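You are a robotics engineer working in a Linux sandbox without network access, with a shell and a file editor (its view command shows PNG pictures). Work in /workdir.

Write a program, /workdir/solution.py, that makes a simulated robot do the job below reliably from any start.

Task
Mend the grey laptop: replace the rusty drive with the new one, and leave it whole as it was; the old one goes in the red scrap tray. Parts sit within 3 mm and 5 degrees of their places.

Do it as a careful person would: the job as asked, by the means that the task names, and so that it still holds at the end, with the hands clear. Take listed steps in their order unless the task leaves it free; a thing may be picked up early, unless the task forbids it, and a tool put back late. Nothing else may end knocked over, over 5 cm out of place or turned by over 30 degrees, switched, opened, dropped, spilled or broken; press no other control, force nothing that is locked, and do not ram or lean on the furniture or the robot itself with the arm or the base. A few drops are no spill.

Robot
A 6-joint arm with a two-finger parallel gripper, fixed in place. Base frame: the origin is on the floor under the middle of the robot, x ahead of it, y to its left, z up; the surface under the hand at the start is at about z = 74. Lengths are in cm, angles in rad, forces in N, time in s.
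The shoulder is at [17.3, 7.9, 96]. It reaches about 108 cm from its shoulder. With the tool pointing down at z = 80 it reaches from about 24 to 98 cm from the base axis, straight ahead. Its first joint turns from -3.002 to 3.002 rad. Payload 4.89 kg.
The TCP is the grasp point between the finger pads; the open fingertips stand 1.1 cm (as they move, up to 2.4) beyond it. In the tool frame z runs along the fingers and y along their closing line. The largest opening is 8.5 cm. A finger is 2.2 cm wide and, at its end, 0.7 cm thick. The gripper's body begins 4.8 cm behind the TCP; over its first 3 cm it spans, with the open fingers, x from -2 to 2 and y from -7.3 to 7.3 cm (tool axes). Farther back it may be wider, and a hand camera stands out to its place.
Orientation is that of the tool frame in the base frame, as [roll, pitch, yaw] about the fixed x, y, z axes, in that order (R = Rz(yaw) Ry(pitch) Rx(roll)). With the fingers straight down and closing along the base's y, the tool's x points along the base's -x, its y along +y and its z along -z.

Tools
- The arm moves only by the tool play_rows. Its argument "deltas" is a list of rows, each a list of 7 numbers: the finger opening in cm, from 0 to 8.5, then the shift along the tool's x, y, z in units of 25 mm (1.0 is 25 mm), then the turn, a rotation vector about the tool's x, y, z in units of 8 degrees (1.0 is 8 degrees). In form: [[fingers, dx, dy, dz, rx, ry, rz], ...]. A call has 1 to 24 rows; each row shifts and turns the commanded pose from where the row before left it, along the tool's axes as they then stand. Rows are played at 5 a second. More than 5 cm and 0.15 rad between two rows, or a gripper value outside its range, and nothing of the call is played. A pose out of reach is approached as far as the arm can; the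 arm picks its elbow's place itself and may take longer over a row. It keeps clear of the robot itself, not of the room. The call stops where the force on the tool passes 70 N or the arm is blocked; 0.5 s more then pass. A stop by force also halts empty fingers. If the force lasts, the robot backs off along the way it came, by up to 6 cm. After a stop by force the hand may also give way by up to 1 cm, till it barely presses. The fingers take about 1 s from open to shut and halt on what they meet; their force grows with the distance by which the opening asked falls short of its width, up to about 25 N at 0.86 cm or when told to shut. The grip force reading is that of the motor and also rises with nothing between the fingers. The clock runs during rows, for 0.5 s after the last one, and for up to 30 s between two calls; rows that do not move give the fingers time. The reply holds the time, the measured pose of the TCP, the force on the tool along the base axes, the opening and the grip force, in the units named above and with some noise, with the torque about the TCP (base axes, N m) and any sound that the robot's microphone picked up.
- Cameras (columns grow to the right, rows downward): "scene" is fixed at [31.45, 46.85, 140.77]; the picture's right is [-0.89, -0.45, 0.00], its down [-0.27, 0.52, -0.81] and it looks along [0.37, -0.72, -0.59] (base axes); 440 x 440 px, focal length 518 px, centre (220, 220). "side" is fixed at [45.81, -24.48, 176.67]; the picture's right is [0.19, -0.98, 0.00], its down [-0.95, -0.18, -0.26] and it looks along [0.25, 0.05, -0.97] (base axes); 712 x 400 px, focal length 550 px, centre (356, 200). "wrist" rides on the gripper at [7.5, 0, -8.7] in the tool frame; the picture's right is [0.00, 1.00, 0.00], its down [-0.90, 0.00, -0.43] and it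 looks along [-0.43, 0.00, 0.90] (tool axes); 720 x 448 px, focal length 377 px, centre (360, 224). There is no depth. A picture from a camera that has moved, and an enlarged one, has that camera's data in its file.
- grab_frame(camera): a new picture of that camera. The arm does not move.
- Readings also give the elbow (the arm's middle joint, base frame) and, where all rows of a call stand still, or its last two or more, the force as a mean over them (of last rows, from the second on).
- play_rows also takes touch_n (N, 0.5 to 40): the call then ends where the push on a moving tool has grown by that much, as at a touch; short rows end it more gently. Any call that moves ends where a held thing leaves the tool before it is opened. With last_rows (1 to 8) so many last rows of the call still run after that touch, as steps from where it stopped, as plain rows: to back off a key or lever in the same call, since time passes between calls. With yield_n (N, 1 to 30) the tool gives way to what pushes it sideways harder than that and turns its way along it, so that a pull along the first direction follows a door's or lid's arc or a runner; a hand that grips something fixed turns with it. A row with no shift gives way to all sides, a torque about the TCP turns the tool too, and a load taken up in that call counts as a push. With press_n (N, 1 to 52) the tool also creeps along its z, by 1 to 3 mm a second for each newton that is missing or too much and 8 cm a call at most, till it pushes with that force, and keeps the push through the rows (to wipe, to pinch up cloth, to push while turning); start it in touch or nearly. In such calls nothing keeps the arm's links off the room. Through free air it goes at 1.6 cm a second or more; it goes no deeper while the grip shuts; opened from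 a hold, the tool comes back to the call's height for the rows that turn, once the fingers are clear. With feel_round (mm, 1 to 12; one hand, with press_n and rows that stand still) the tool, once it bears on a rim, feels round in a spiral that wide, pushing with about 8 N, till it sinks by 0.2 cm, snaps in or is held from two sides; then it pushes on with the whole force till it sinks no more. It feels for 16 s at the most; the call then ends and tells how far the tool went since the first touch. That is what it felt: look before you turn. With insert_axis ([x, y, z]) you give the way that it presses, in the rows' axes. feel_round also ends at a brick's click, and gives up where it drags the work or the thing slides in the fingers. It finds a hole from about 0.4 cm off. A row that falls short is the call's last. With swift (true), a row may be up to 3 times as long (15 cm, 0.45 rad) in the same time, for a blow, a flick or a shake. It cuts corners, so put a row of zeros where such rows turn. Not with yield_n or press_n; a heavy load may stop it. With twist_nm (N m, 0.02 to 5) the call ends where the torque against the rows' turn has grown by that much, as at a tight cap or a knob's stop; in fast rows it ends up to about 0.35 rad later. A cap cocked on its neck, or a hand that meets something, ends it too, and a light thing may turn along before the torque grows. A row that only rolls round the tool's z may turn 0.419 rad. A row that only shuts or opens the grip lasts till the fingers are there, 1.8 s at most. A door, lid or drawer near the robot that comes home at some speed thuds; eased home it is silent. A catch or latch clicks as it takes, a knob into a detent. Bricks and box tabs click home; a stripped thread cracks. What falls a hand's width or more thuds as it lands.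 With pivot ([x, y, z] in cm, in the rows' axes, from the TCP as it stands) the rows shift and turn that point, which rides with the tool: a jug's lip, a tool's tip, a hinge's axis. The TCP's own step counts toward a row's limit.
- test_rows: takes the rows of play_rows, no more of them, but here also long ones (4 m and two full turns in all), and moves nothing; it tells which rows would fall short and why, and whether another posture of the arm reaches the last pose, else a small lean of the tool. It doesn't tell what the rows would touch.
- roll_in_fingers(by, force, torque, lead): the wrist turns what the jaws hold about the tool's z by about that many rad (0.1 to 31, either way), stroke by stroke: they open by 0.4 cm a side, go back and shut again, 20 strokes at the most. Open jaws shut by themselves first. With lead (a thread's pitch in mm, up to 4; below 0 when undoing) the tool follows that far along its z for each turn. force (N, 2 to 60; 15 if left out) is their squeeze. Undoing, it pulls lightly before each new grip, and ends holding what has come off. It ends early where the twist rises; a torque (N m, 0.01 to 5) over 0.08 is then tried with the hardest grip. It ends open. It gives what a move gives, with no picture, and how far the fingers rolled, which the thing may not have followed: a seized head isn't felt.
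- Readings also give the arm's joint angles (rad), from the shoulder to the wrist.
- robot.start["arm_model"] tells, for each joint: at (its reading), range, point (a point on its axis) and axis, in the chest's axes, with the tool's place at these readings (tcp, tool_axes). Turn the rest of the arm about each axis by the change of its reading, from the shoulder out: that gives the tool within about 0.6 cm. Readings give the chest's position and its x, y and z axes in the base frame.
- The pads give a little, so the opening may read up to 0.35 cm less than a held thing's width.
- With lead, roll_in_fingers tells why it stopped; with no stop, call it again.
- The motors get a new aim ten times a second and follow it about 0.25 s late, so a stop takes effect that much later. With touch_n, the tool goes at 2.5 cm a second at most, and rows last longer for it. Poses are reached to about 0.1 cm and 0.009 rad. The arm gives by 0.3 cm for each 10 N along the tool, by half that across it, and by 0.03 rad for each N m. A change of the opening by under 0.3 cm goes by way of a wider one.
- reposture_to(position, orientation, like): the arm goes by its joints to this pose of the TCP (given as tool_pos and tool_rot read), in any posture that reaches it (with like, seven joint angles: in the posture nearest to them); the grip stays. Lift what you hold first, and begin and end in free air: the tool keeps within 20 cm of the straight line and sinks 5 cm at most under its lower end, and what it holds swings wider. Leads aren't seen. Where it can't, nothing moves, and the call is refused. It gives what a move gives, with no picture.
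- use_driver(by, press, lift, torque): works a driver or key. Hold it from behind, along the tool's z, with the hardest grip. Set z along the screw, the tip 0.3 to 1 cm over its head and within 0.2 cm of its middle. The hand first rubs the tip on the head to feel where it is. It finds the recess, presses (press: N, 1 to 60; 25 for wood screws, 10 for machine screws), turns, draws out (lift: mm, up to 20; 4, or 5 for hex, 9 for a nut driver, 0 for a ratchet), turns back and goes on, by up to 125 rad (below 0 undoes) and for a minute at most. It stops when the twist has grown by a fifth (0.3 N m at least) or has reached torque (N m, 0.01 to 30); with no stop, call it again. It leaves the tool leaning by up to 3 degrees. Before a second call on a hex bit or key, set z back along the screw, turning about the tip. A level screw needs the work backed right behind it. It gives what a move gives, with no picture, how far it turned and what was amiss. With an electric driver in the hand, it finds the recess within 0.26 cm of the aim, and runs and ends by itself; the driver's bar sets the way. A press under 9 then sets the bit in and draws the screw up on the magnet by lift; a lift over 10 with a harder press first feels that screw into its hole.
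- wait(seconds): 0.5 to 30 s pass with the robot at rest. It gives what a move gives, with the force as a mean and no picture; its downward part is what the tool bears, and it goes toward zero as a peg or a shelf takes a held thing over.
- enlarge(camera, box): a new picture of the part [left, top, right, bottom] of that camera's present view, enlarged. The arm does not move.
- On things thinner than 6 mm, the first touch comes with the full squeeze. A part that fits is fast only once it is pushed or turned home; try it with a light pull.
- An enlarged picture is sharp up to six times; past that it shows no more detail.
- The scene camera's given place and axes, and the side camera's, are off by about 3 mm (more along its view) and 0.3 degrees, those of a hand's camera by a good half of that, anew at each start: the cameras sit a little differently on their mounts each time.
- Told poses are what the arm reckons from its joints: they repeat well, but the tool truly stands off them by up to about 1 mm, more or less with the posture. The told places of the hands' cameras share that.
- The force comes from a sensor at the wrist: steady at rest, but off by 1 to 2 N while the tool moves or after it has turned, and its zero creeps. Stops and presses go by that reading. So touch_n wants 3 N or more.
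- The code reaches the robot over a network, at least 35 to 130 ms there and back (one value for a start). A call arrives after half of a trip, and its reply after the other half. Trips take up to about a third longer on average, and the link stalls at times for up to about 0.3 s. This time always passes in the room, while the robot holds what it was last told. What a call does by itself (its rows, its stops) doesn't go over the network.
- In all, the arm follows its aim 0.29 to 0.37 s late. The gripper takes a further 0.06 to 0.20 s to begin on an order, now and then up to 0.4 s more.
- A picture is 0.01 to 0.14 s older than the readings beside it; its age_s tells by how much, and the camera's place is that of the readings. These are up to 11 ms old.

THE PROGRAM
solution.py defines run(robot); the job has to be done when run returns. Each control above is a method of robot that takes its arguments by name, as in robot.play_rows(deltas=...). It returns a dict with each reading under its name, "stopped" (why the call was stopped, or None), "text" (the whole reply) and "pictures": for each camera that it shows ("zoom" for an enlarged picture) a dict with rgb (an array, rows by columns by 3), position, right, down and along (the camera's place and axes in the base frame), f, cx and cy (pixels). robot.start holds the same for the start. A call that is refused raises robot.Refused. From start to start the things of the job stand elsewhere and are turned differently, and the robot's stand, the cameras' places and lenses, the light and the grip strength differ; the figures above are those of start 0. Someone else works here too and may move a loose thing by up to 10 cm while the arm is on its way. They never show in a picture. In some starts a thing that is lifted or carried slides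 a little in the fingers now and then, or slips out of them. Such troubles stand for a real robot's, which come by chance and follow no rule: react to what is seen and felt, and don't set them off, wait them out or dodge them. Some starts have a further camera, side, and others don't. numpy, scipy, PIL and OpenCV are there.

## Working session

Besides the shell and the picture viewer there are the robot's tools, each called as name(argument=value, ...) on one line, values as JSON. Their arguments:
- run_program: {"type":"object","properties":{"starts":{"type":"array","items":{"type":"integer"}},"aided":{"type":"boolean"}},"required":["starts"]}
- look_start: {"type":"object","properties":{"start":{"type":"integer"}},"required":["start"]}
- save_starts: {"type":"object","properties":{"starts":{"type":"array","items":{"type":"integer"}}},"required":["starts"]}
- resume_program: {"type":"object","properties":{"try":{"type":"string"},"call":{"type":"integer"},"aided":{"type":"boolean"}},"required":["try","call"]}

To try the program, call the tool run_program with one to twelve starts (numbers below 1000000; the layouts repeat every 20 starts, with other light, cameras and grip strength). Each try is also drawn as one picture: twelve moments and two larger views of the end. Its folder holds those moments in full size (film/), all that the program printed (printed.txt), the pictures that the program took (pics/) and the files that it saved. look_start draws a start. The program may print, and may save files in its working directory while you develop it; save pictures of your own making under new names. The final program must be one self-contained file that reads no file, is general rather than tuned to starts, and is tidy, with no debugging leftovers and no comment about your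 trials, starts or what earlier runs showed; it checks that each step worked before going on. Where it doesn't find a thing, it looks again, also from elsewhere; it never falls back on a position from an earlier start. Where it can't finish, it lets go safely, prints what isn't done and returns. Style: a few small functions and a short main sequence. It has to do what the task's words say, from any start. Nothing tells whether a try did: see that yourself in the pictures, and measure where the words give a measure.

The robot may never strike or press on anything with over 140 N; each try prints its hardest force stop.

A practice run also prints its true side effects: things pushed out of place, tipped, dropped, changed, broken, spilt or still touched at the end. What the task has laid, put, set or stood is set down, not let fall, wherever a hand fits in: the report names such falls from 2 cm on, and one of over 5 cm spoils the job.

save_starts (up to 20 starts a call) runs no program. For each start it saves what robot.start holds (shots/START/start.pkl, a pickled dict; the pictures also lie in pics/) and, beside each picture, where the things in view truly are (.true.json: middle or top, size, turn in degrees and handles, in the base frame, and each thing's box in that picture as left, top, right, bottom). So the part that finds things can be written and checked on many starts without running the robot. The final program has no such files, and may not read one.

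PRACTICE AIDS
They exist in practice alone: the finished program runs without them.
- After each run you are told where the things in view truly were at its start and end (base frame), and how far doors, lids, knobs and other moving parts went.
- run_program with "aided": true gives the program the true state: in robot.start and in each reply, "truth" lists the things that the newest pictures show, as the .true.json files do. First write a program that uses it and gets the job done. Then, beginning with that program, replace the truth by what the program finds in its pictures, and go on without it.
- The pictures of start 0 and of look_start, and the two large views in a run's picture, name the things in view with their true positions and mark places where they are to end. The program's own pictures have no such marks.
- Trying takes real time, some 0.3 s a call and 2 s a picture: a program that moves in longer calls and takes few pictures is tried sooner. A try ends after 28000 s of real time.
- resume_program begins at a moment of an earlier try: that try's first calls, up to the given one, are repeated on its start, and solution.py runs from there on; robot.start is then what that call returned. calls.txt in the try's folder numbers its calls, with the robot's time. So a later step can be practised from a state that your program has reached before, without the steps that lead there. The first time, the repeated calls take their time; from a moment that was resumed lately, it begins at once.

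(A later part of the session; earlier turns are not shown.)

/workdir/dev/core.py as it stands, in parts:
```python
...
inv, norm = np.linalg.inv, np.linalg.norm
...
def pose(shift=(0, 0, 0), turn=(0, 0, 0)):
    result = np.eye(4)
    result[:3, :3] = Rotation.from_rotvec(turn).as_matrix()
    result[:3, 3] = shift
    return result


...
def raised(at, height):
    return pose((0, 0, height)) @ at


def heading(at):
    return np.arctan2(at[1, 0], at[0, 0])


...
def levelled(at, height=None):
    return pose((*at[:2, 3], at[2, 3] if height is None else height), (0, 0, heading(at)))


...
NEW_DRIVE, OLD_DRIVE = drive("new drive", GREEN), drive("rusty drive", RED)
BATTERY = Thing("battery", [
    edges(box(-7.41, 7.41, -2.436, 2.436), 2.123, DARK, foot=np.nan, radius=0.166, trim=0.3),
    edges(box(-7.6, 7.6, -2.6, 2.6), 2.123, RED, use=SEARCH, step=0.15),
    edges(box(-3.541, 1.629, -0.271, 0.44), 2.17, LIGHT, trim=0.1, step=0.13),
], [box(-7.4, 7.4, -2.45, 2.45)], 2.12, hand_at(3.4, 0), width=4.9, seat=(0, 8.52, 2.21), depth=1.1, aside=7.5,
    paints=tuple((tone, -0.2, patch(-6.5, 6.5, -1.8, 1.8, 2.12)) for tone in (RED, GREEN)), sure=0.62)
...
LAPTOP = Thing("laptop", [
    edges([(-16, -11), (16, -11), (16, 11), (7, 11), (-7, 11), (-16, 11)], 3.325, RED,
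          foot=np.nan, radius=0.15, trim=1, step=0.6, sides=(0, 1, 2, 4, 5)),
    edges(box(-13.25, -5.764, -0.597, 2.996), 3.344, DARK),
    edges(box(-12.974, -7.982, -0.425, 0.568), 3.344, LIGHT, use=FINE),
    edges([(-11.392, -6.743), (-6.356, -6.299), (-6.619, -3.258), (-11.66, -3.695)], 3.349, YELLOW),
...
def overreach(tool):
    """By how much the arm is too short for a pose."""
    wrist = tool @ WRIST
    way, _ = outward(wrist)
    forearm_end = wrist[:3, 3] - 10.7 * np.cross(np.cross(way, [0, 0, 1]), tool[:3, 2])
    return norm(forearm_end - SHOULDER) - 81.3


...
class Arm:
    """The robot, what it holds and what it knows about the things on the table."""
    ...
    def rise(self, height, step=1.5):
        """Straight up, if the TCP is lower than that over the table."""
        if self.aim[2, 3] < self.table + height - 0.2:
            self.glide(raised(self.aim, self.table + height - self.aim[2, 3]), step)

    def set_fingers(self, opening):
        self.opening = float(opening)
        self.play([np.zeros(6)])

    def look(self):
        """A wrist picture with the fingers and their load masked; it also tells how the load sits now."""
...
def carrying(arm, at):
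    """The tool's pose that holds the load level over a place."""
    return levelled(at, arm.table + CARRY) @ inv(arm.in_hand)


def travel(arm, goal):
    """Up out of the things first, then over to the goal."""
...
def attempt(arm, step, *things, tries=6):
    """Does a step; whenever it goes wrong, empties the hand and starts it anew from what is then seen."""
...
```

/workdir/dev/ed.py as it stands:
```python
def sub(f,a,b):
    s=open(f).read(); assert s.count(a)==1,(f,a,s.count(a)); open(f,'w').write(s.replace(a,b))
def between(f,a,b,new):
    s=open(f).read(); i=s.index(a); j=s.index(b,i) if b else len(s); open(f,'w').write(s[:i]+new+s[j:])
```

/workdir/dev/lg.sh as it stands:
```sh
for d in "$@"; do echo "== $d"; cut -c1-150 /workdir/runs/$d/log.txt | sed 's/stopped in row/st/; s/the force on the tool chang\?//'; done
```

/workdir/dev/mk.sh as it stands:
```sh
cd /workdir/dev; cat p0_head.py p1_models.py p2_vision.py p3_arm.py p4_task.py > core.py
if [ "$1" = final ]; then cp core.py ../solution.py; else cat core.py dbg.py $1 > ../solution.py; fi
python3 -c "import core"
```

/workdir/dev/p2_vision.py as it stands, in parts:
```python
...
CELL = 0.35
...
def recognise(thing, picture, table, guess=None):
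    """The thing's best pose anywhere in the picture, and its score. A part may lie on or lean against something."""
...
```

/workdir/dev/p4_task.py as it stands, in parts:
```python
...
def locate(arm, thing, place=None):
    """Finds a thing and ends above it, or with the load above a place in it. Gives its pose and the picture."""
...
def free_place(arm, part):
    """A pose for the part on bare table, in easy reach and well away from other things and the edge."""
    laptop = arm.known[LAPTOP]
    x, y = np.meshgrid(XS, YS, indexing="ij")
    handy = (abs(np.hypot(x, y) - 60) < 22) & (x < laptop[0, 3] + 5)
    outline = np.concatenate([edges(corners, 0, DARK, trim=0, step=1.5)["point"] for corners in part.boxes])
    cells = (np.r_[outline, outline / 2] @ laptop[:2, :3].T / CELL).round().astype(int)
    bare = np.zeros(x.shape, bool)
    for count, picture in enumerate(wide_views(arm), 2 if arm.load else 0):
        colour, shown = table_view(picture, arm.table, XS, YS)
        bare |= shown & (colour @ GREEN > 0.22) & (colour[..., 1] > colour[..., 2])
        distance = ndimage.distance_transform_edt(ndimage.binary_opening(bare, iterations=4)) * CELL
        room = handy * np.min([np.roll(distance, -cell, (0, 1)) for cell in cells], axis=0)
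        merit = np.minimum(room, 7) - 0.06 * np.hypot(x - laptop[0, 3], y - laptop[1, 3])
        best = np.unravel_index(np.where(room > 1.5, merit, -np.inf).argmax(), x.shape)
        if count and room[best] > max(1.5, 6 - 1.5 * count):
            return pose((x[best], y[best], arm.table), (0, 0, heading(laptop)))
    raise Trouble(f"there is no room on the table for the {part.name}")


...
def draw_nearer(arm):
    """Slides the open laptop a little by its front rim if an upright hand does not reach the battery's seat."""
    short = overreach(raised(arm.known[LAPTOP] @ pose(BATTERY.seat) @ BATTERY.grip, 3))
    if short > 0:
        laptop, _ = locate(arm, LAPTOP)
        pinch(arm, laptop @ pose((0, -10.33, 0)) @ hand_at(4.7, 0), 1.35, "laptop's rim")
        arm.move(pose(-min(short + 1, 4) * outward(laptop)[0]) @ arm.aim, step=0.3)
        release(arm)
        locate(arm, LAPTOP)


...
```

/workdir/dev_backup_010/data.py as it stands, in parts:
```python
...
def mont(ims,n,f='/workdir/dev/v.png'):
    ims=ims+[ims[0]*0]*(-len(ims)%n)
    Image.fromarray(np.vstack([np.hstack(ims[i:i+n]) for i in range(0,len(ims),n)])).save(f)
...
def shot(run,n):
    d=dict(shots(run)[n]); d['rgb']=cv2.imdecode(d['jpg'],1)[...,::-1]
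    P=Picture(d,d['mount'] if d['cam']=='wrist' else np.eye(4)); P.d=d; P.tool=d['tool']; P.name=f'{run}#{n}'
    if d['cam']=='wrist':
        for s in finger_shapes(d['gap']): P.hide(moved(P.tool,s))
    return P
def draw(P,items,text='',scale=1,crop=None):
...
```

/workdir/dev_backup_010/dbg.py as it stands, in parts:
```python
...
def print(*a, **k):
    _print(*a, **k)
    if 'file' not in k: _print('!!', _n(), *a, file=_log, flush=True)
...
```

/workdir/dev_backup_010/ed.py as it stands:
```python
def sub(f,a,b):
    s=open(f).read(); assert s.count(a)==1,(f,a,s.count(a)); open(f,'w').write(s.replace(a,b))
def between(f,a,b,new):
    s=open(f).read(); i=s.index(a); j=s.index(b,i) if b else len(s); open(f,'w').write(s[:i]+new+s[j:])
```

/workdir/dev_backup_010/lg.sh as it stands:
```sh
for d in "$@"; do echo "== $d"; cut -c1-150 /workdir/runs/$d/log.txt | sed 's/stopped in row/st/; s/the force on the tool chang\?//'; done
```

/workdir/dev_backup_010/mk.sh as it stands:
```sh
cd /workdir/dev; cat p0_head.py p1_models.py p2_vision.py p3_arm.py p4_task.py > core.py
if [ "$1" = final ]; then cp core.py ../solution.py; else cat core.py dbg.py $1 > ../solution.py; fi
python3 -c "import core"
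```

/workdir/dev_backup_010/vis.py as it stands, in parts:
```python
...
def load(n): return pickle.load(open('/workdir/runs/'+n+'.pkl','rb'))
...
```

View /workdir/runs/011_start58/film.png

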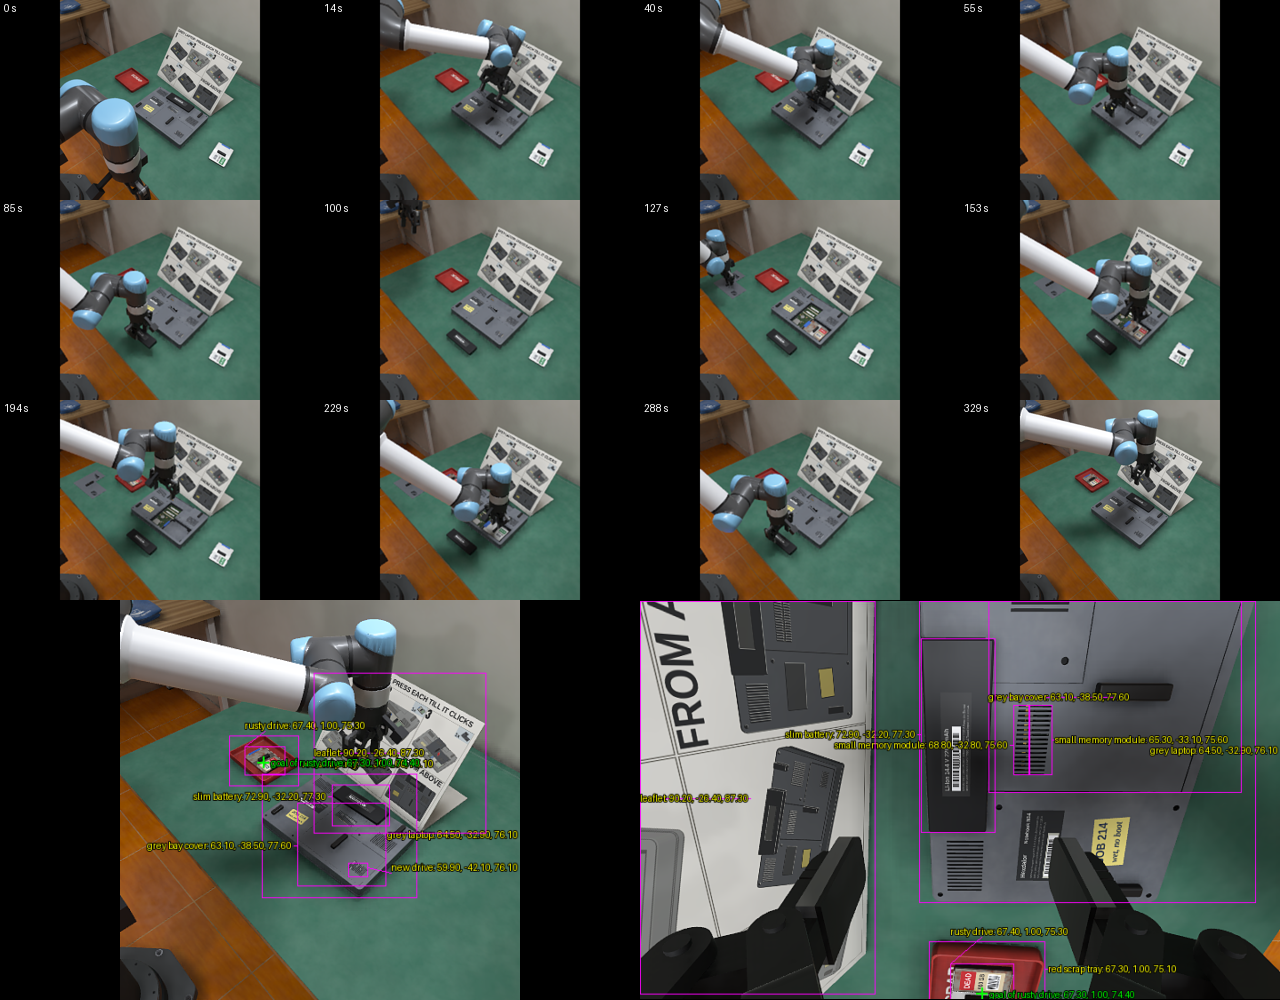

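```bash
cd /workdir/dev && cat > t6.py <<'EOF'
from data import *
import sys
ims=[]
for r,n in (('011_start48',30),('011_start48',33),('011_start58',28),('011_start58',31),('011_start39',132),('011_start42',101)):
    P=shot(r,n); th=BATTERY if '42' not in r else NEW_DRIVE; at,sc=recognise(th,P,P.d['table'])
    ims.append(draw(P,[(th,at)],'%.2f h%.0f z%.1f'%(sc,np.degrees(heading(at)),at[2,3])))
mont(ims,2)
EOF
python3 t6.py
```

```text
(no output)
```

View /workdir/dev/v.png

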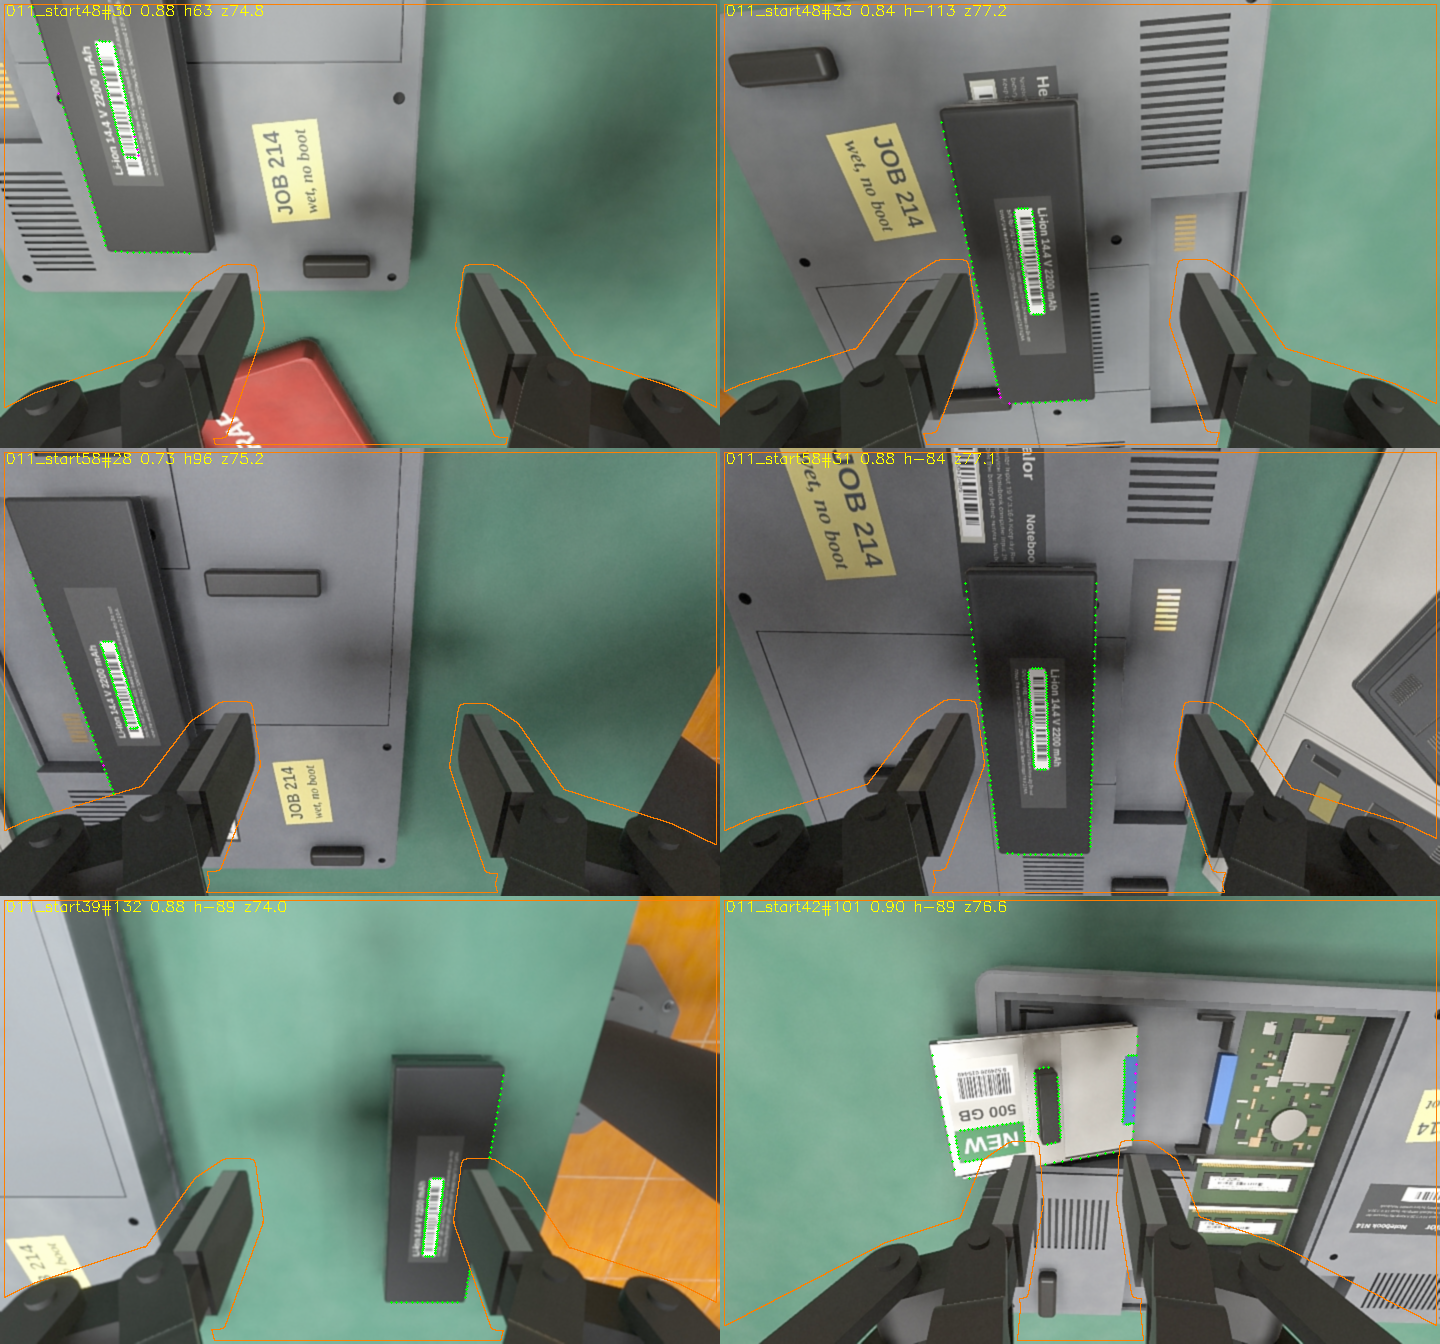

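```bash
cd /workdir/dev && python3 - <<'EOF'
import pickle
for s in range(20):
    d=pickle.load(open(f'/workdir/shots/{s}/start.pkl','rb')); print(s,d['tool_pos'],end=' | ')
import json
print({s:[round(v,1) for v in [t for t in json.load(open(f'/workdir/shots/{s}/pics/000_scene.true.json'))['things'] if t['name']=='grey laptop'][0]['centre'][:2]] for s in range(20)})
EOF
```

```text
0 [43.67, -30.45, 107.03] | 1 [52.36, 19.95, 102.32] | 2 [33.57, -42.48, 104.81] | 3 [52.78, -32.38, 107.84] | 4 [42.78, -27.54, 109.46] | 5 [37.91, -26.75, 98.59] | 6 [39.09, -35.13, 99.13] | 7 [51.9, -22.68, 107.49] | 8 [56.34, 0.61, 101.76] | 9 [50.79, 31.21, 101.35] | 10 [28.61, -38.28, 106.51] | 11 [29.48, -36.01, 107.78] | 12 [60.43, 0.75, 98.59] | 13 [50.37, -15.93, 104.23] | 14 [57.35, 14.56, 105.6] | 15 [29.61, -55.25, 105.69] | 16 [39.62, -25.7, 102.12] | 17 [30.54, -38.03, 105.28] | 18 [54.43, 13.64, 101.25] | 19 [29.4, -40.58, 100.31] | {0: [63.4, -21.8], 1: [62.9, -22.1], 2: [63.1, -16.0], 3: [87.3, -24.1], 4: [58.4, -22.3], 5: [65.5, -12.0], 6: [66.1, -31.9], 7: [64.5, -8.4], 8: [57.3, -19.6], 9: [70.8, -12.2], 10: [76.8, -10.2], 11: [70.0, -12.7], 12: [80.8, -11.7], 13: [71.2, -23.2], 14: [72.1, -18.1], 15: [66.9, -26.7], 16: [84.2, -18.5], 17: [83.2, -24.3], 18: [64.5, -32.9], 19: [71.4, -14.0]}
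```

```bash
cd /workdir/dev && cat > inj.py <<'EOF'


_POS = {0:[43.67,-30.45],1:[52.36,19.95],2:[33.57,-42.48],3:[52.78,-32.38],4:[42.78,-27.54],5:[37.91,-26.75],6:[39.09,-35.13],7:[51.9,-22.68],8:[56.34,0.61],9:[50.79,31.21],10:[28.61,-38.28],11:[29.48,-36.01],12:[60.43,0.75],13:[50.37,-15.93],14:[57.35,14.56],15:[29.61,-55.25],16:[39.62,-25.7],17:[30.54,-38.03],18:[54.43,13.64],19:[29.4,-40.58]}
_EXP = {0:(BATTERY,(0,-11.2),0), 1:(BATTERY,(0,-11.7),0), 4:(BATTERY,(0,-12.2),0), 5:(BATTERY,(0,-12.7),0), 6:(BATTERY,(-8,-11.5),0.1), 7:(BATTERY,(0,-13.2),0),
        9:(BATTERY,(0,6.5),0), 10:(BATTERY,(2,0),0), 12:(NEW_DRIVE,(16.4,-3),1.57), 13:(NEW_DRIVE,(17.5,-3),1.3), 14:(NEW_DRIVE,(18.8,-3),1.57), 15:(NEW_DRIVE,(17.5,-3),0.2)}
def _run(robot):
    arm = Arm(robot)
    k = min(_POS, key=lambda k: norm(np.subtract(_POS[k], robot.start['tool_pos'][:2])))
    part, xy, turn = _EXP[k]
    attempt(arm, survey)
    attempt(arm, pick, part)
    travel(arm, carrying(arm, arm.known[LAPTOP] @ pose((*xy, 0), (0, 0, turn))))
    arm.load = None
    arm.known[part] = levelled(arm.tool @ arm.in_hand, arm.table + 3)
    arm.set_fingers(8.5)
    arm.rise(14); arm.look()
    print('dropped', k, part.name, xy, turn)
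    try:
        attempt(arm, take_off, part, tries=3)
        print('recovered')
    except Trouble as t:
        print('FAILED', t)
EOF
bash mk.sh inj.py
```

```text
(no output)
```

run_program(starts=[0,1,4,5,6,7,9,10,12,13,14,15], aided=true)

```text
start 0: the program ran to its end; ended at 206 s after 91 calls; force stops 0; side effects: none; picture: runs/012_start0/film.png
truly, at the start (base frame, cm): grey laptop middle [63.4, -21.8, 76.1], turned -99.0 degrees; new drive middle [82.0, -41.7, 74.9], turned -90.0 degrees; grey bay cover middle [60.8, -27.0, 77.6], turned -99.0 degrees; slim battery middle [71.7, -23.1, 77.3], turned -99.0 degrees; rusty drive middle [56.8, -29.7, 76.1], turned -99.0 degrees; scrap top [72.3, 6.0, 74.4], turned -90.0 degrees; small memory module middle [64.2, -22.2, 75.6], turned -99.0 degrees; small memory module middle [67.6, -22.7, 75.6], turned -99.0 degrees
truly, at the end (base frame, cm): grey laptop middle [63.4, -21.8, 76.1], turned -99.0 degrees; new drive middle [82.0, -41.7, 74.9], turned -90.0 degrees; grey bay cover middle [60.8, -27.0, 77.6], turned -99.0 degrees; slim battery middle [47.1, -19.5, 75.1], turned -99.0 degrees; rusty drive middle [56.8, -29.7, 76.1], turned -99.0 degrees; scrap top [72.3, 6.0, 74.4], turned -90.0 degrees; small memory module middle [67.6, -22.7, 75.6], turned -99.0 degrees; small memory module middle [64.2, -22.2, 75.6], turned -99.0 degrees; leaflet middle [103.1, -27.9, 87.3], turned -78.0 degrees; red scrap tray middle [72.3, 6.0, 75.1], turned -90.0 degrees
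dropped 0 battery (0, -11.2) 0
Trying again, as the battery is not to be seen.
Trying again, as the battery is not to be seen.
FAILED the battery is not to be seen

start 1: the program ran to its end; ended at 207 s after 91 calls; force stops 0; side effects: none; picture: runs/012_start1/film.png
truly, at the start (base frame, cm): grey laptop middle [62.9, -22.1, 76.1], turned -93.0 degrees; new drive middle [58.2, -51.1, 74.9], turned 121.0 degrees; grey bay cover middle [60.8, -27.6, 77.6], turned -93.0 degrees; slim battery middle [71.3, -22.5, 77.3], turned -93.0 degrees; rusty drive middle [57.1, -30.7, 76.1], turned -93.0 degrees; scrap top [62.3, 11.0, 74.4], turned -90.0 degrees; red scrap tray middle [62.3, 11.0, 75.1], turned -90.0 degrees
truly, at the end (base frame, cm): grey laptop middle [62.9, -22.1, 76.1], turned -93.0 degrees; new drive middle [58.2, -51.1, 74.9], turned 121.0 degrees; grey bay cover middle [60.8, -27.6, 77.6], turned -93.0 degrees; slim battery middle [50.4, -21.6, 76.4], turned -93.0 degrees; rusty drive middle [57.1, -30.7, 76.1], turned -93.0 degrees; scrap top [62.3, 11.0, 74.4], turned -90.0 degrees; small memory module middle [67.1, -22.6, 75.6], turned -93.0 degrees; small memory module middle [63.7, -22.4, 75.6], turned -93.0 degrees; leaflet middle [93.1, -14.2, 87.3], turned -93.0 degrees; red scrap tray middle [62.3, 11.0, 75.1], turned -90.0 degrees
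dropped 1 battery (0, -11.7) 0
Trying again, as the battery is not to be seen.
Trying again, as the battery is not to be seen.
FAILED the battery is not to be seen

start 4: the program ran to its end; ended at 88 s after 51 calls; force stops 0; side effects: none; picture: runs/012_start4/film.png
truly, at the start (base frame, cm): grey laptop middle [58.4, -22.3, 76.1], turned -99.0 degrees; new drive middle [74.8, -53.2, 74.9], turned 62.0 degrees; grey bay cover middle [55.8, -27.5, 77.6], turned -99.0 degrees; slim battery middle [66.7, -23.6, 77.3], turned -99.0 degrees; rusty drive middle [51.8, -30.2, 76.1], turned -99.0 degrees; scrap top [67.3, 6.0, 74.4], turned -90.0 degrees; small memory module middle [62.6, -23.2, 75.6], turned -99.0 degrees
truly, at the end (base frame, cm): grey laptop middle [58.4, -22.3, 76.1], turned -99.0 degrees; new drive middle [74.8, -53.2, 74.9], turned 62.0 degrees; grey bay cover middle [55.8, -27.5, 77.6], turned -99.0 degrees; slim battery middle [45.3, -20.4, 76.0], turned -99.0 degrees; scrap top [67.3, 6.0, 74.4], turned -90.0 degrees; small memory module middle [62.6, -23.2, 75.6], turned -99.0 degrees; red scrap tray middle [67.3, 6.0, 75.1], turned -90.0 degrees
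dropped 4 battery (0, -12.2) 0
Trying again, as the fingers missed the battery.
Trying again, as the fingers missed the battery.
FAILED the fingers missed the battery

start 5: the program ran to its end; ended at 101 s after 55 calls; force stops 0; side effects: none; picture: runs/012_start5/film.png
truly, at the start (base frame, cm): grey laptop middle [65.5, -12.0, 76.1], turned -92.0 degrees; new drive middle [53.9, -38.1, 74.9], turned 102.0 degrees; grey bay cover middle [63.4, -17.5, 77.6], turned -92.0 degrees; slim battery middle [73.9, -12.4, 77.3], turned -92.0 degrees; rusty drive middle [59.8, -20.6, 76.1], turned -92.0 degrees; scrap top [67.3, 16.0, 74.4], turned -90.0 degrees; small memory module middle [69.7, -12.5, 75.6], turned -92.0 degrees
truly, at the end (base frame, cm): grey laptop middle [65.5, -12.0, 76.1], turned -92.0 degrees; new drive middle [53.9, -38.1, 74.9], turned 102.0 degrees; grey bay cover middle [63.4, -17.5, 77.6], turned -92.0 degrees; slim battery middle [52.1, -11.7, 76.0], turned -93.0 degrees; rusty drive middle [59.8, -20.6, 76.1], turned -92.0 degrees; scrap top [67.3, 16.0, 74.4], turned -90.0 degrees; red scrap tray middle [67.3, 16.0, 75.1], turned -90.0 degrees
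dropped 5 battery (0, -12.7) 0
Trying again, as the fingers missed the battery.
Trying again, as the fingers missed the battery.
FAILED the fingers missed the battery

start 6: the program ran to its end; ended at 102 s after 55 calls; force stops 0; side effects: none; picture: runs/012_start6/film.png
truly, at the start (base frame, cm): grey laptop middle [66.1, -31.9, 76.1], turned -109.0 degrees; new drive middle [88.1, -31.7, 74.9], turned -92.0 degrees; grey bay cover middle [62.6, -36.5, 77.6], turned -109.0 degrees; slim battery middle [74.0, -34.6, 77.3], turned -109.0 degrees; rusty drive middle [58.2, -38.5, 76.1], turned -109.0 degrees; scrap top [77.3, 1.0, 74.4], turned -90.0 degrees; small memory module middle [70.0, -33.5, 75.6], turned -109.0 degrees
truly, at the end (base frame, cm): grey laptop middle [66.1, -31.9, 76.1], turned -109.0 degrees; new drive middle [88.1, -31.7, 74.9], turned -92.0 degrees; grey bay cover middle [62.6, -36.5, 77.6], turned -109.0 degrees; slim battery middle [55.9, -20.7, 76.0], turned -108.0 degrees; rusty drive middle [58.2, -38.5, 76.1], turned -109.0 degrees; scrap top [77.3, 1.0, 74.4], turned -90.0 degrees; small memory module middle [70.0, -33.5, 75.6], turned -109.0 degrees; red scrap tray middle [77.3, 1.0, 75.1], turned -90.0 degrees
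dropped 6 battery (-8, -11.5) 0.1
Trying again, as the fingers missed the battery.
Trying again, as the fingers missed the battery.
FAILED the fingers missed the battery

start 7: the program ran to its end; ended at 103 s after 55 calls; force stops 0; side effects: none; picture: runs/012_start7/film.png
truly, at the start (base frame, cm): grey laptop middle [64.5, -8.4, 76.1], turned -88.0 degrees; new drive middle [61.9, -33.6, 74.9], turned 143.0 degrees; grey bay cover middle [62.9, -13.9, 77.6], turned -88.0 degrees; slim battery middle [72.9, -8.0, 77.3], turned -88.0 degrees; rusty drive middle [59.5, -17.4, 76.1], turned -88.0 degrees; scrap top [62.3, 21.0, 74.4], turned -90.0 degrees; small memory module middle [68.8, -8.4, 75.6], turned -88.0 degrees
truly, at the end (base frame, cm): grey laptop middle [64.5, -8.4, 76.1], turned -88.0 degrees; new drive middle [61.9, -33.6, 74.9], turned 143.0 degrees; grey bay cover middle [62.9, -13.9, 77.6], turned -88.0 degrees; slim battery middle [51.1, -8.9, 76.0], turned -87.0 degrees; rusty drive middle [59.5, -17.4, 76.1], turned -88.0 degrees; scrap top [62.3, 21.0, 74.4], turned -90.0 degrees; small memory module middle [68.7, -8.4, 75.6], turned -88.0 degrees; red scrap tray middle [62.3, 21.0, 75.1], turned -90.0 degrees
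dropped 7 battery (0, -13.2) 0
Trying again, as the fingers missed the battery.
Trying again, as the fingers missed the battery.
FAILED the fingers missed the battery

start 9: the program ran to its end; ended at 74 s after 39 calls; force stops 0; side effects: none; picture: runs/012_start9/film.png
truly, at the start (base frame, cm): grey laptop middle [70.8, -12.2, 76.1], turned -106.0 degrees; new drive middle [64.0, -40.0, 74.9], turned -171.0 degrees; grey bay cover middle [67.5, -17.0, 77.6], turned -106.0 degrees; slim battery middle [78.8, -14.6, 77.3], turned -106.0 degrees; rusty drive middle [63.2, -19.1, 76.1], turned -106.0 degrees; scrap top [72.3, 16.0, 74.4], turned -90.0 degrees; red scrap tray middle [72.3, 16.0, 75.1], turned -90.0 degrees
truly, at the end (base frame, cm): grey laptop middle [70.8, -12.2, 76.1], turned -106.0 degrees; new drive middle [64.0, -40.0, 74.9], turned -171.0 degrees; grey bay cover middle [67.5, -17.0, 77.6], turned -106.0 degrees; slim battery middle [52.0, -4.5, 75.1], turned -106.0 degrees; rusty drive middle [63.2, -19.1, 76.1], turned -106.0 degrees; scrap top [72.3, 16.0, 74.4], turned -90.0 degrees; small memory module middle [74.8, -13.7, 75.6], turned -106.0 degrees; red scrap tray middle [72.3, 16.0, 75.1], turned -90.0 degrees
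dropped 9 battery (0, 6.5) 0
recovered

start 10: the program ran to its end; ended at 119 s after 62 calls; force stops 0; side effects: none; picture: runs/012_start10/film.png
truly, at the start (base frame, cm): grey laptop middle [76.8, -10.2, 76.1], turned -96.0 degrees; new drive middle [70.7, -41.8, 74.9], turned -90.0 degrees; grey bay cover middle [74.3, -15.5, 77.6], turned -96.0 degrees; slim battery middle [85.1, -11.2, 77.3], turned -96.0 degrees; rusty drive middle [70.4, -18.4, 76.1], turned -96.0 degrees; scrap top [77.3, 21.0, 74.4], turned -90.0 degrees
truly, at the end (base frame, cm): grey laptop middle [76.8, -10.2, 76.1], turned -96.0 degrees; new drive middle [70.7, -41.8, 74.9], turned -90.0 degrees; grey bay cover middle [74.3, -15.5, 77.6], turned -96.0 degrees; slim battery middle [54.9, -8.4, 75.1], turned -96.0 degrees; rusty drive middle [70.4, -18.4, 76.1], turned -96.0 degrees; scrap top [77.3, 21.0, 74.4], turned -90.0 degrees; small memory module middle [80.9, -11.0, 75.6], turned -96.0 degrees; red scrap tray middle [77.3, 21.0, 75.1], turned -90.0 degrees
dropped 10 battery (2, 0) 0
Trying again, as the battery slipped out of the fingers.
recovered

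start 12: the program ran to its end; ended at 88 s after 41 calls; force stops 0; side effects: none; picture: runs/012_start12/film.png
truly, at the start (base frame, cm): grey laptop middle [80.8, -11.7, 76.1], turned -86.0 degrees; new drive middle [69.2, -41.4, 74.9], turned 117.0 degrees; grey bay cover middle [79.4, -17.3, 77.6], turned -86.0 degrees; slim battery middle [89.2, -11.1, 77.3], turned -86.0 degrees; rusty drive middle [76.1, -20.8, 76.1], turned -86.0 degrees; scrap top [77.3, 16.0, 74.4], turned -90.0 degrees; red scrap tray middle [77.3, 16.0, 75.1], turned -90.0 degrees; small memory module middle [85.1, -11.6, 75.6], turned -86.0 degrees
truly, at the end (base frame, cm): grey laptop middle [80.8, -11.7, 76.1], turned -86.0 degrees; new drive middle [59.8, -11.9, 74.9], turned -86.0 degrees; grey bay cover middle [79.4, -17.3, 77.6], turned -86.0 degrees; slim battery middle [89.2, -11.1, 77.3], turned -86.0 degrees; rusty drive middle [76.1, -20.8, 76.1], turned -86.0 degrees; scrap top [77.3, 16.0, 74.4], turned -90.0 degrees; red scrap tray middle [77.3, 16.0, 75.1], turned -90.0 degrees
dropped 12 new drive (16.4, -3) 1.57
recovered

start 13: the program ran to its end; ended at 82 s after 43 calls; force stops 0; side effects: none; picture: runs/012_start13/film.png
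truly, at the start (base frame, cm): grey laptop middle [71.2, -23.2, 76.1], turned -101.0 degrees; new drive middle [69.3, -53.7, 74.9], turned 145.0 degrees; grey bay cover middle [68.4, -28.3, 77.6], turned -101.0 degrees; slim battery middle [79.4, -24.7, 77.3], turned -101.0 degrees; rusty drive middle [64.3, -30.8, 76.1], turned -101.0 degrees; scrap top [72.3, 6.0, 74.4], turned -90.0 degrees; small memory module middle [75.3, -24.2, 75.6], turned -101.0 degrees; red scrap tray middle [72.3, 6.0, 75.1], turned -90.0 degrees
truly, at the end (base frame, cm): grey laptop middle [71.2, -23.2, 76.1], turned -101.0 degrees; new drive middle [50.4, -18.3, 74.9], turned -100.0 degrees; grey bay cover middle [68.4, -28.3, 77.6], turned -101.0 degrees; slim battery middle [79.4, -24.7, 77.3], turned -101.0 degrees; rusty drive middle [64.3, -30.8, 76.1], turned -101.0 degrees; scrap top [72.3, 6.0, 74.4], turned -90.0 degrees; small memory module middle [75.3, -24.2, 75.6], turned -101.0 degrees; red scrap tray middle [72.3, 6.0, 75.1], turned -90.0 degrees
dropped 13 new drive (17.5, -3) 1.3
recovered

start 14: the program ran to its end; ended at 84 s after 43 calls; force stops 0; side effects: none; picture: runs/012_start14/film.png
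truly, at the start (base frame, cm): grey laptop middle [72.1, -18.1, 76.1], turned -99.0 degrees; new drive middle [69.6, -43.6, 74.9], turned 154.0 degrees; grey bay cover middle [69.4, -23.3, 77.6], turned -99.0 degrees; slim battery middle [80.4, -19.4, 77.3], turned -99.0 degrees; rusty drive middle [65.4, -26.0, 76.1], turned -99.0 degrees; scrap top [77.3, 11.0, 74.4], turned -90.0 degrees; red scrap tray middle [77.3, 11.0, 75.1], turned -90.0 degrees
truly, at the end (base frame, cm): grey laptop middle [72.1, -18.1, 76.1], turned -99.0 degrees; new drive middle [54.9, 4.9, 74.9], turned -99.0 degrees; grey bay cover middle [69.4, -23.3, 77.6], turned -99.0 degrees; slim battery middle [80.4, -19.4, 77.3], turned -99.0 degrees; rusty drive middle [65.4, -26.0, 76.1], turned -99.0 degrees; scrap top [77.3, 11.0, 74.4], turned -90.0 degrees; red scrap tray middle [77.3, 11.0, 75.1], turned -90.0 degrees; small memory module middle [76.2, -19.0, 75.6], turned -99.0 degrees
dropped 14 new drive (18.8, -3) 1.57
recovered

start 15: the program ran to its end; ended at 101 s after 52 calls; force stops 0; side effects: none; picture: runs/012_start15/film.png
truly, at the start (base frame, cm): grey laptop middle [66.9, -26.7, 76.1], turned -91.0 degrees; new drive middle [69.4, -56.6, 74.9], turned 147.0 degrees; grey bay cover middle [65.0, -32.2, 77.6], turned -91.0 degrees; slim battery middle [75.3, -26.9, 77.3], turned -91.0 degrees; rusty drive middle [61.4, -35.4, 76.1], turned -91.0 degrees; scrap top [67.3, 6.0, 74.4], turned -90.0 degrees
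truly, at the end (base frame, cm): grey laptop middle [66.9, -26.7, 76.1], turned -91.0 degrees; new drive middle [45.4, -26.7, 74.9], turned -91.0 degrees; grey bay cover middle [65.0, -32.2, 77.6], turned -91.0 degrees; slim battery middle [75.3, -26.9, 77.3], turned -91.0 degrees; rusty drive middle [61.4, -35.4, 76.1], turned -91.0 degrees; scrap top [67.3, 6.0, 74.4], turned -90.0 degrees; small memory module middle [71.2, -27.1, 75.6], turned -91.0 degrees; red scrap tray middle [67.3, 6.0, 75.1], turned -90.0 degrees
Trying again, as the fingers missed the new drive.
dropped 15 new drive (17.5, -3) 0.2
recovered
```

```bash
cd /workdir/dev && for s in 4 6 15; do bash lg.sh 012_start$s | sed -n 8,26p; done; cat > t7.py <<'EOF'
from data import *
ims=[]
for s in (0,1,4,5,6,7):
    r=f'012_start{s}'; L=open(f'/workdir/runs/{r}/log.txt').read(); n=int(re.search(r'#(\d+) t\d+ dropped',L)[1])
    P=shot(r,n); at,sc=recognise(BATTERY,P,74)
    ims.append(draw(P,[(BATTERY,at)] if at is not None else [],'%.2f'%sc))
mont(ims,2)
EOF
python3 t7.py
```

```text
   #11 t19 see battery 0.88 [ 66.74 -23.66  76.28] h-99.0 t0.6
   #15 t29 [66.78, -23.75, 81.14] F [0.2, -0.3, -2.6] gap 4.91 None pop 
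   #17 t30 held battery  -0.4  -0.1   0.8   4.4  -0.8   3.2 0.73
!! #21 t37 dropped 4 battery (0, -12.2) 0
#21 t37 take_off battery
   free [44.05  6.85 74.08] h-99.0 t0.0
#24 t41 pick battery
   #26 t45 see battery 0.76 [ 46.15 -20.79  75.98] h-96.6 t51.7
   #27 t49 [42.13, -19.93, 82.27] F [-0.2, -0.1, -0.6] gap 6.92 None  REACH
   #28 t50 [42.12, -19.95, 82.25] F [-0.5, -0.5, -0.4] gap 6.92 None  REACH
!! #29 t52 Trying again, as the fingers missed the battery.
#29 t52 free_hand
   #31 t55 [42.12, -19.94, 82.25] F [-0.5, 0.0, -0.3] gap 1.48 None  REACH
#31 t55 take_off battery
   free [44.05  6.5  74.08] h-99.0 t0.0
#35 t61 pick battery
   #37 t65 see battery 0.88 [ 46.17 -20.58  75.56] h-98.6 t55.4
   #38 t67 [42.13, -20.01, 81.53] F [-0.6, 0.3, -0.1] gap 6.92 None  REACH
   #39 t68 [42.09, -20.02, 81.49] F [0.1, -0.3, -0.5] gap 6.92 None  REACH
   #11 t19 see battery 0.88 [ 74.02 -34.7   76.1 ] h-108.5 t0.2
   #15 t29 [74.07, -34.7, 80.98] F [0.3, -0.2, -2.6] gap 4.87 None pop 
   #17 t31 held battery  -0.4   0.7  -0.4   3.7  -6.4   2.0 0.73
!! #21 t37 dropped 6 battery (-8, -11.5) 0.1
#21 t37 take_off battery
   free [59.45  0.55 73.91] h-108.4 t0.0
#24 t41 pick battery
   #26 t45 see battery 0.51 [ 56.57 -21.01  73.63] h72.3 t45.9
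   #28 t52 see battery 0.72 [ 56.49 -21.09  75.11] h-105.9 t48.5
   #30 t57 see battery 0.88 [ 56.71 -21.07  75.39] h-107.6 t57.3
   #31 t60 [51.07, -19.26, 79.73] F [0.4, -0.7, 0.6] gap 6.93 None  REACH
   #32 t61 [51.17, -19.26, 79.7] F [-0.3, -0.3, 0.1] gap 6.93 None  REACH
!! #33 t63 Trying again, as the fingers missed the battery.
#33 t63 free_hand
#35 t66 take_off battery
   free [59.45  0.55 73.91] h-108.4 t0.0
#39 t73 pick battery
   #41 t77 see battery 0.88 [ 56.73 -21.09  75.42] h-107.6 t57.4
   #42 t80 [51.14, -19.35, 79.75] F [0.2, 0.1, -0.1] gap 6.89 None  REACH
   #12 t26 see new drive 0.94 [ 69.49 -56.62  74.  ] h147.0 t0.5
   #14 t28 see new drive 0.93 [ 69.5  -56.65  74.  ] h146.9 t0.6
!! #17 t35 Trying again, as the fingers missed the new drive.
#17 t35 free_hand
#19 t38 pick new drive
   #22 t41 see new drive 0.92 [ 76.61 -51.6   74.  ] h147.9 t1.1
   #24 t44 see new drive 0.93 [ 76.6  -51.63  73.99] h148.0 t0.3
   #30 t55 held new drive  -0.5   0.0  -1.0   4.8   2.4   0.5 0.78
!! #34 t64 dropped 15 new drive (17.5, -3) 0.2
#34 t64 take_off new drive
   free [ 45.45 -26.75  73.98] h-90.9 t0.0
#37 t69 pick new drive
   #39 t73 see new drive 0.87 [ 63.98 -44.33  76.53] h-82.5 t28.4
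   #45 t86 held new drive   1.2  -0.5  -1.6   1.7 -14.7   0.8 0.89
   #48 t92 held new drive   1.4  -0.2  -2.1   4.2 -14.2   1.1 0.87
   #50 t97 [45.47, -26.73, 77.56] F [0.0, 0.0, 0.3] gap 1.01 st 8:   
!! #52 t100 recovered
```

View /workdir/dev/v.png

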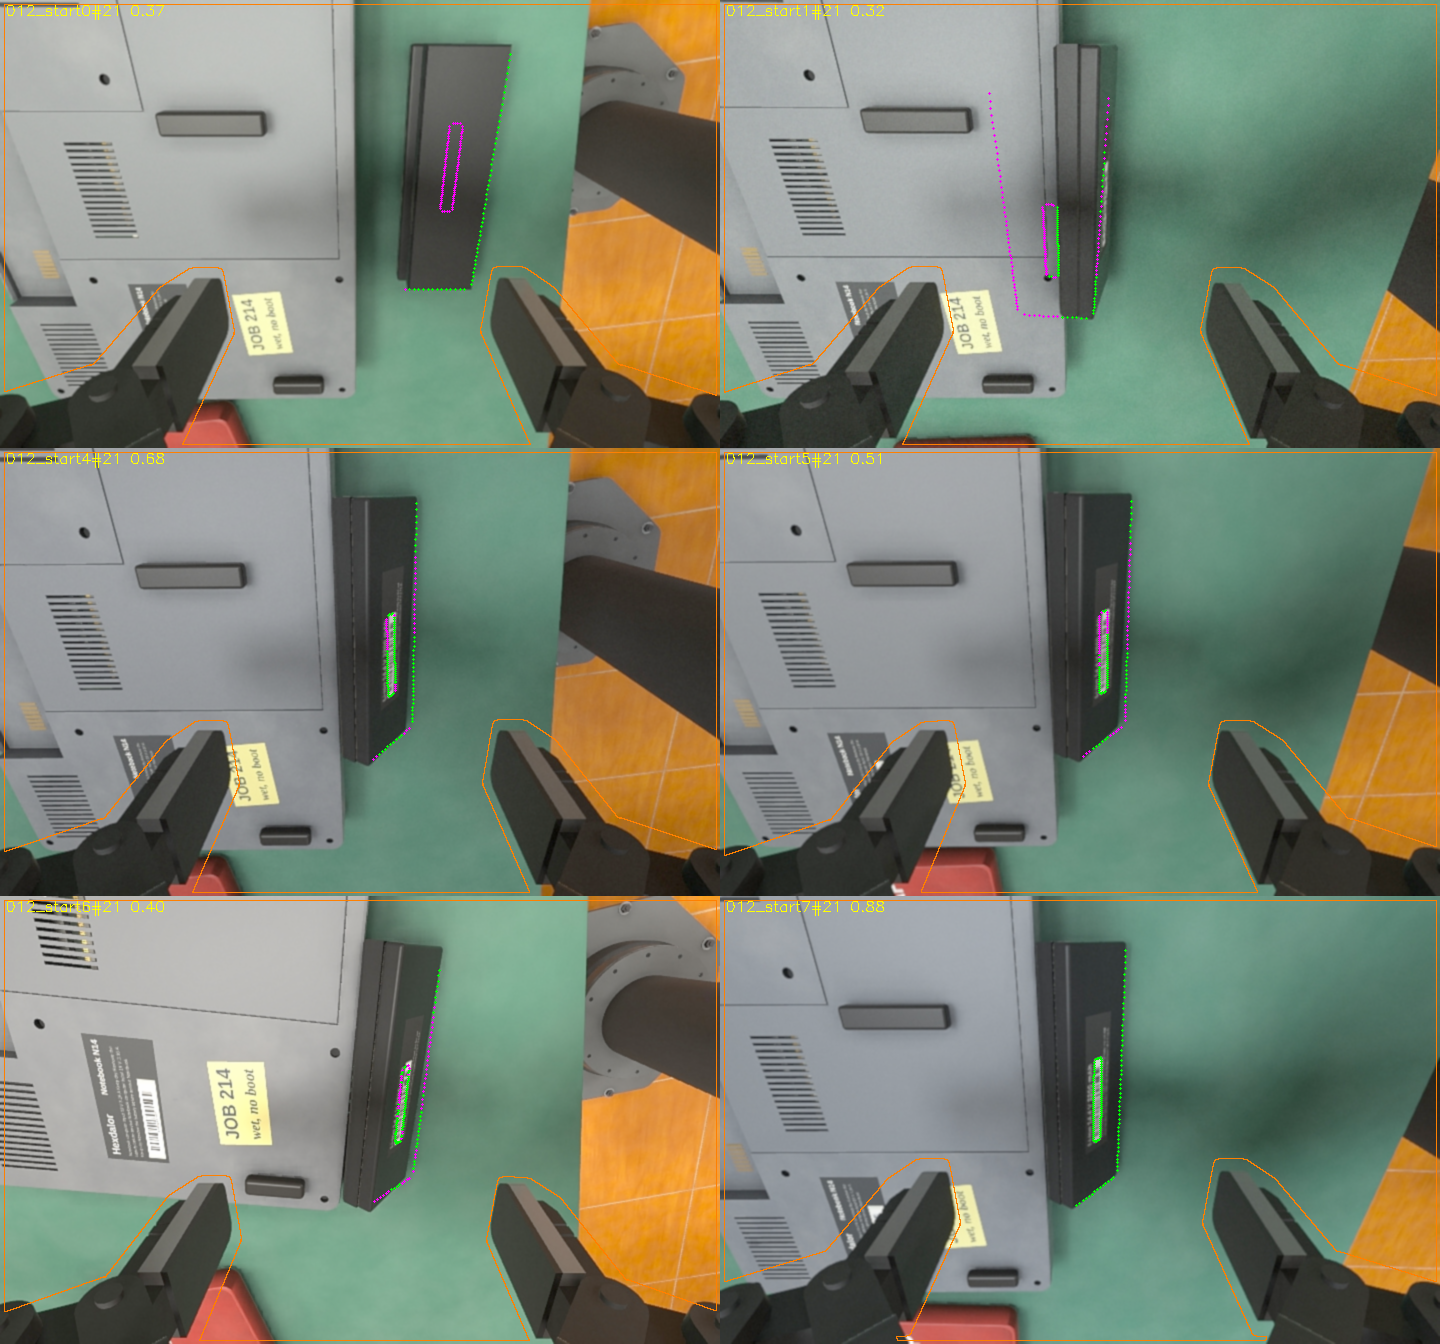

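```bash
cd /workdir/dev && cat > e12.py <<'EOF'
from ed import *
sub('p4_task.py','''    laptop = arm.known[LAPTOP]
    x, y = np.meshgrid''','''    laptop = arm.known[LAPTOP]
    askew = 1.1 if part is BATTERY else 0  # broadside to the laptop's edge, the narrow battery could roll over it
    axes = pose(turn=(0, 0, heading(laptop) - askew))
    x, y = np.meshgrid''')
sub('p4_task.py','@ laptop[:2, :3].T / CELL','@ axes[:2, :3].T / CELL')
sub('p4_task.py','return pose((x[best], y[best], arm.table), (0, 0, heading(laptop)))','return pose((x[best], y[best], arm.table)) @ axes')
sub('p4_task.py','''    short = overreach(raised(arm.known[LAPTOP] @ pose(BATTERY.seat) @ BATTERY.grip, 3))
    if short > 0:
        laptop, _ = locate(arm, LAPTOP)
''','''    laptop, _ = locate(arm, LAPTOP)
    short = overreach(raised(laptop @ pose(BATTERY.seat) @ BATTERY.grip, 3))
    if short > 0:
''')
between('inj.py','_EXP =','def _run','''_EXP = {0:(BATTERY,(0,-11.2),-0.75), 1:(BATTERY,(0,-12),-0.75), 4:(BATTERY,(0,-13),-0.75), 5:(BATTERY,(0,-14),-0.75), 6:(BATTERY,(-4,-15.2),-0.85), 7:(BATTERY,(0,-17),-0.9),
        9:(BATTERY,(0,-11.7),-1.05), 10:(BATTERY,(0,-13.5),-1.15), 12:(BATTERY,(0,-16),-1.25), 13:(BATTERY,(16.5,-5),-0.7), 14:(BATTERY,(-17,-9),-0.75), 15:(BATTERY,(18.5,-7),-0.8)}
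''')
EOF
python3 e12.py && bash mk.sh inj.py
```

```text
(no output)
```

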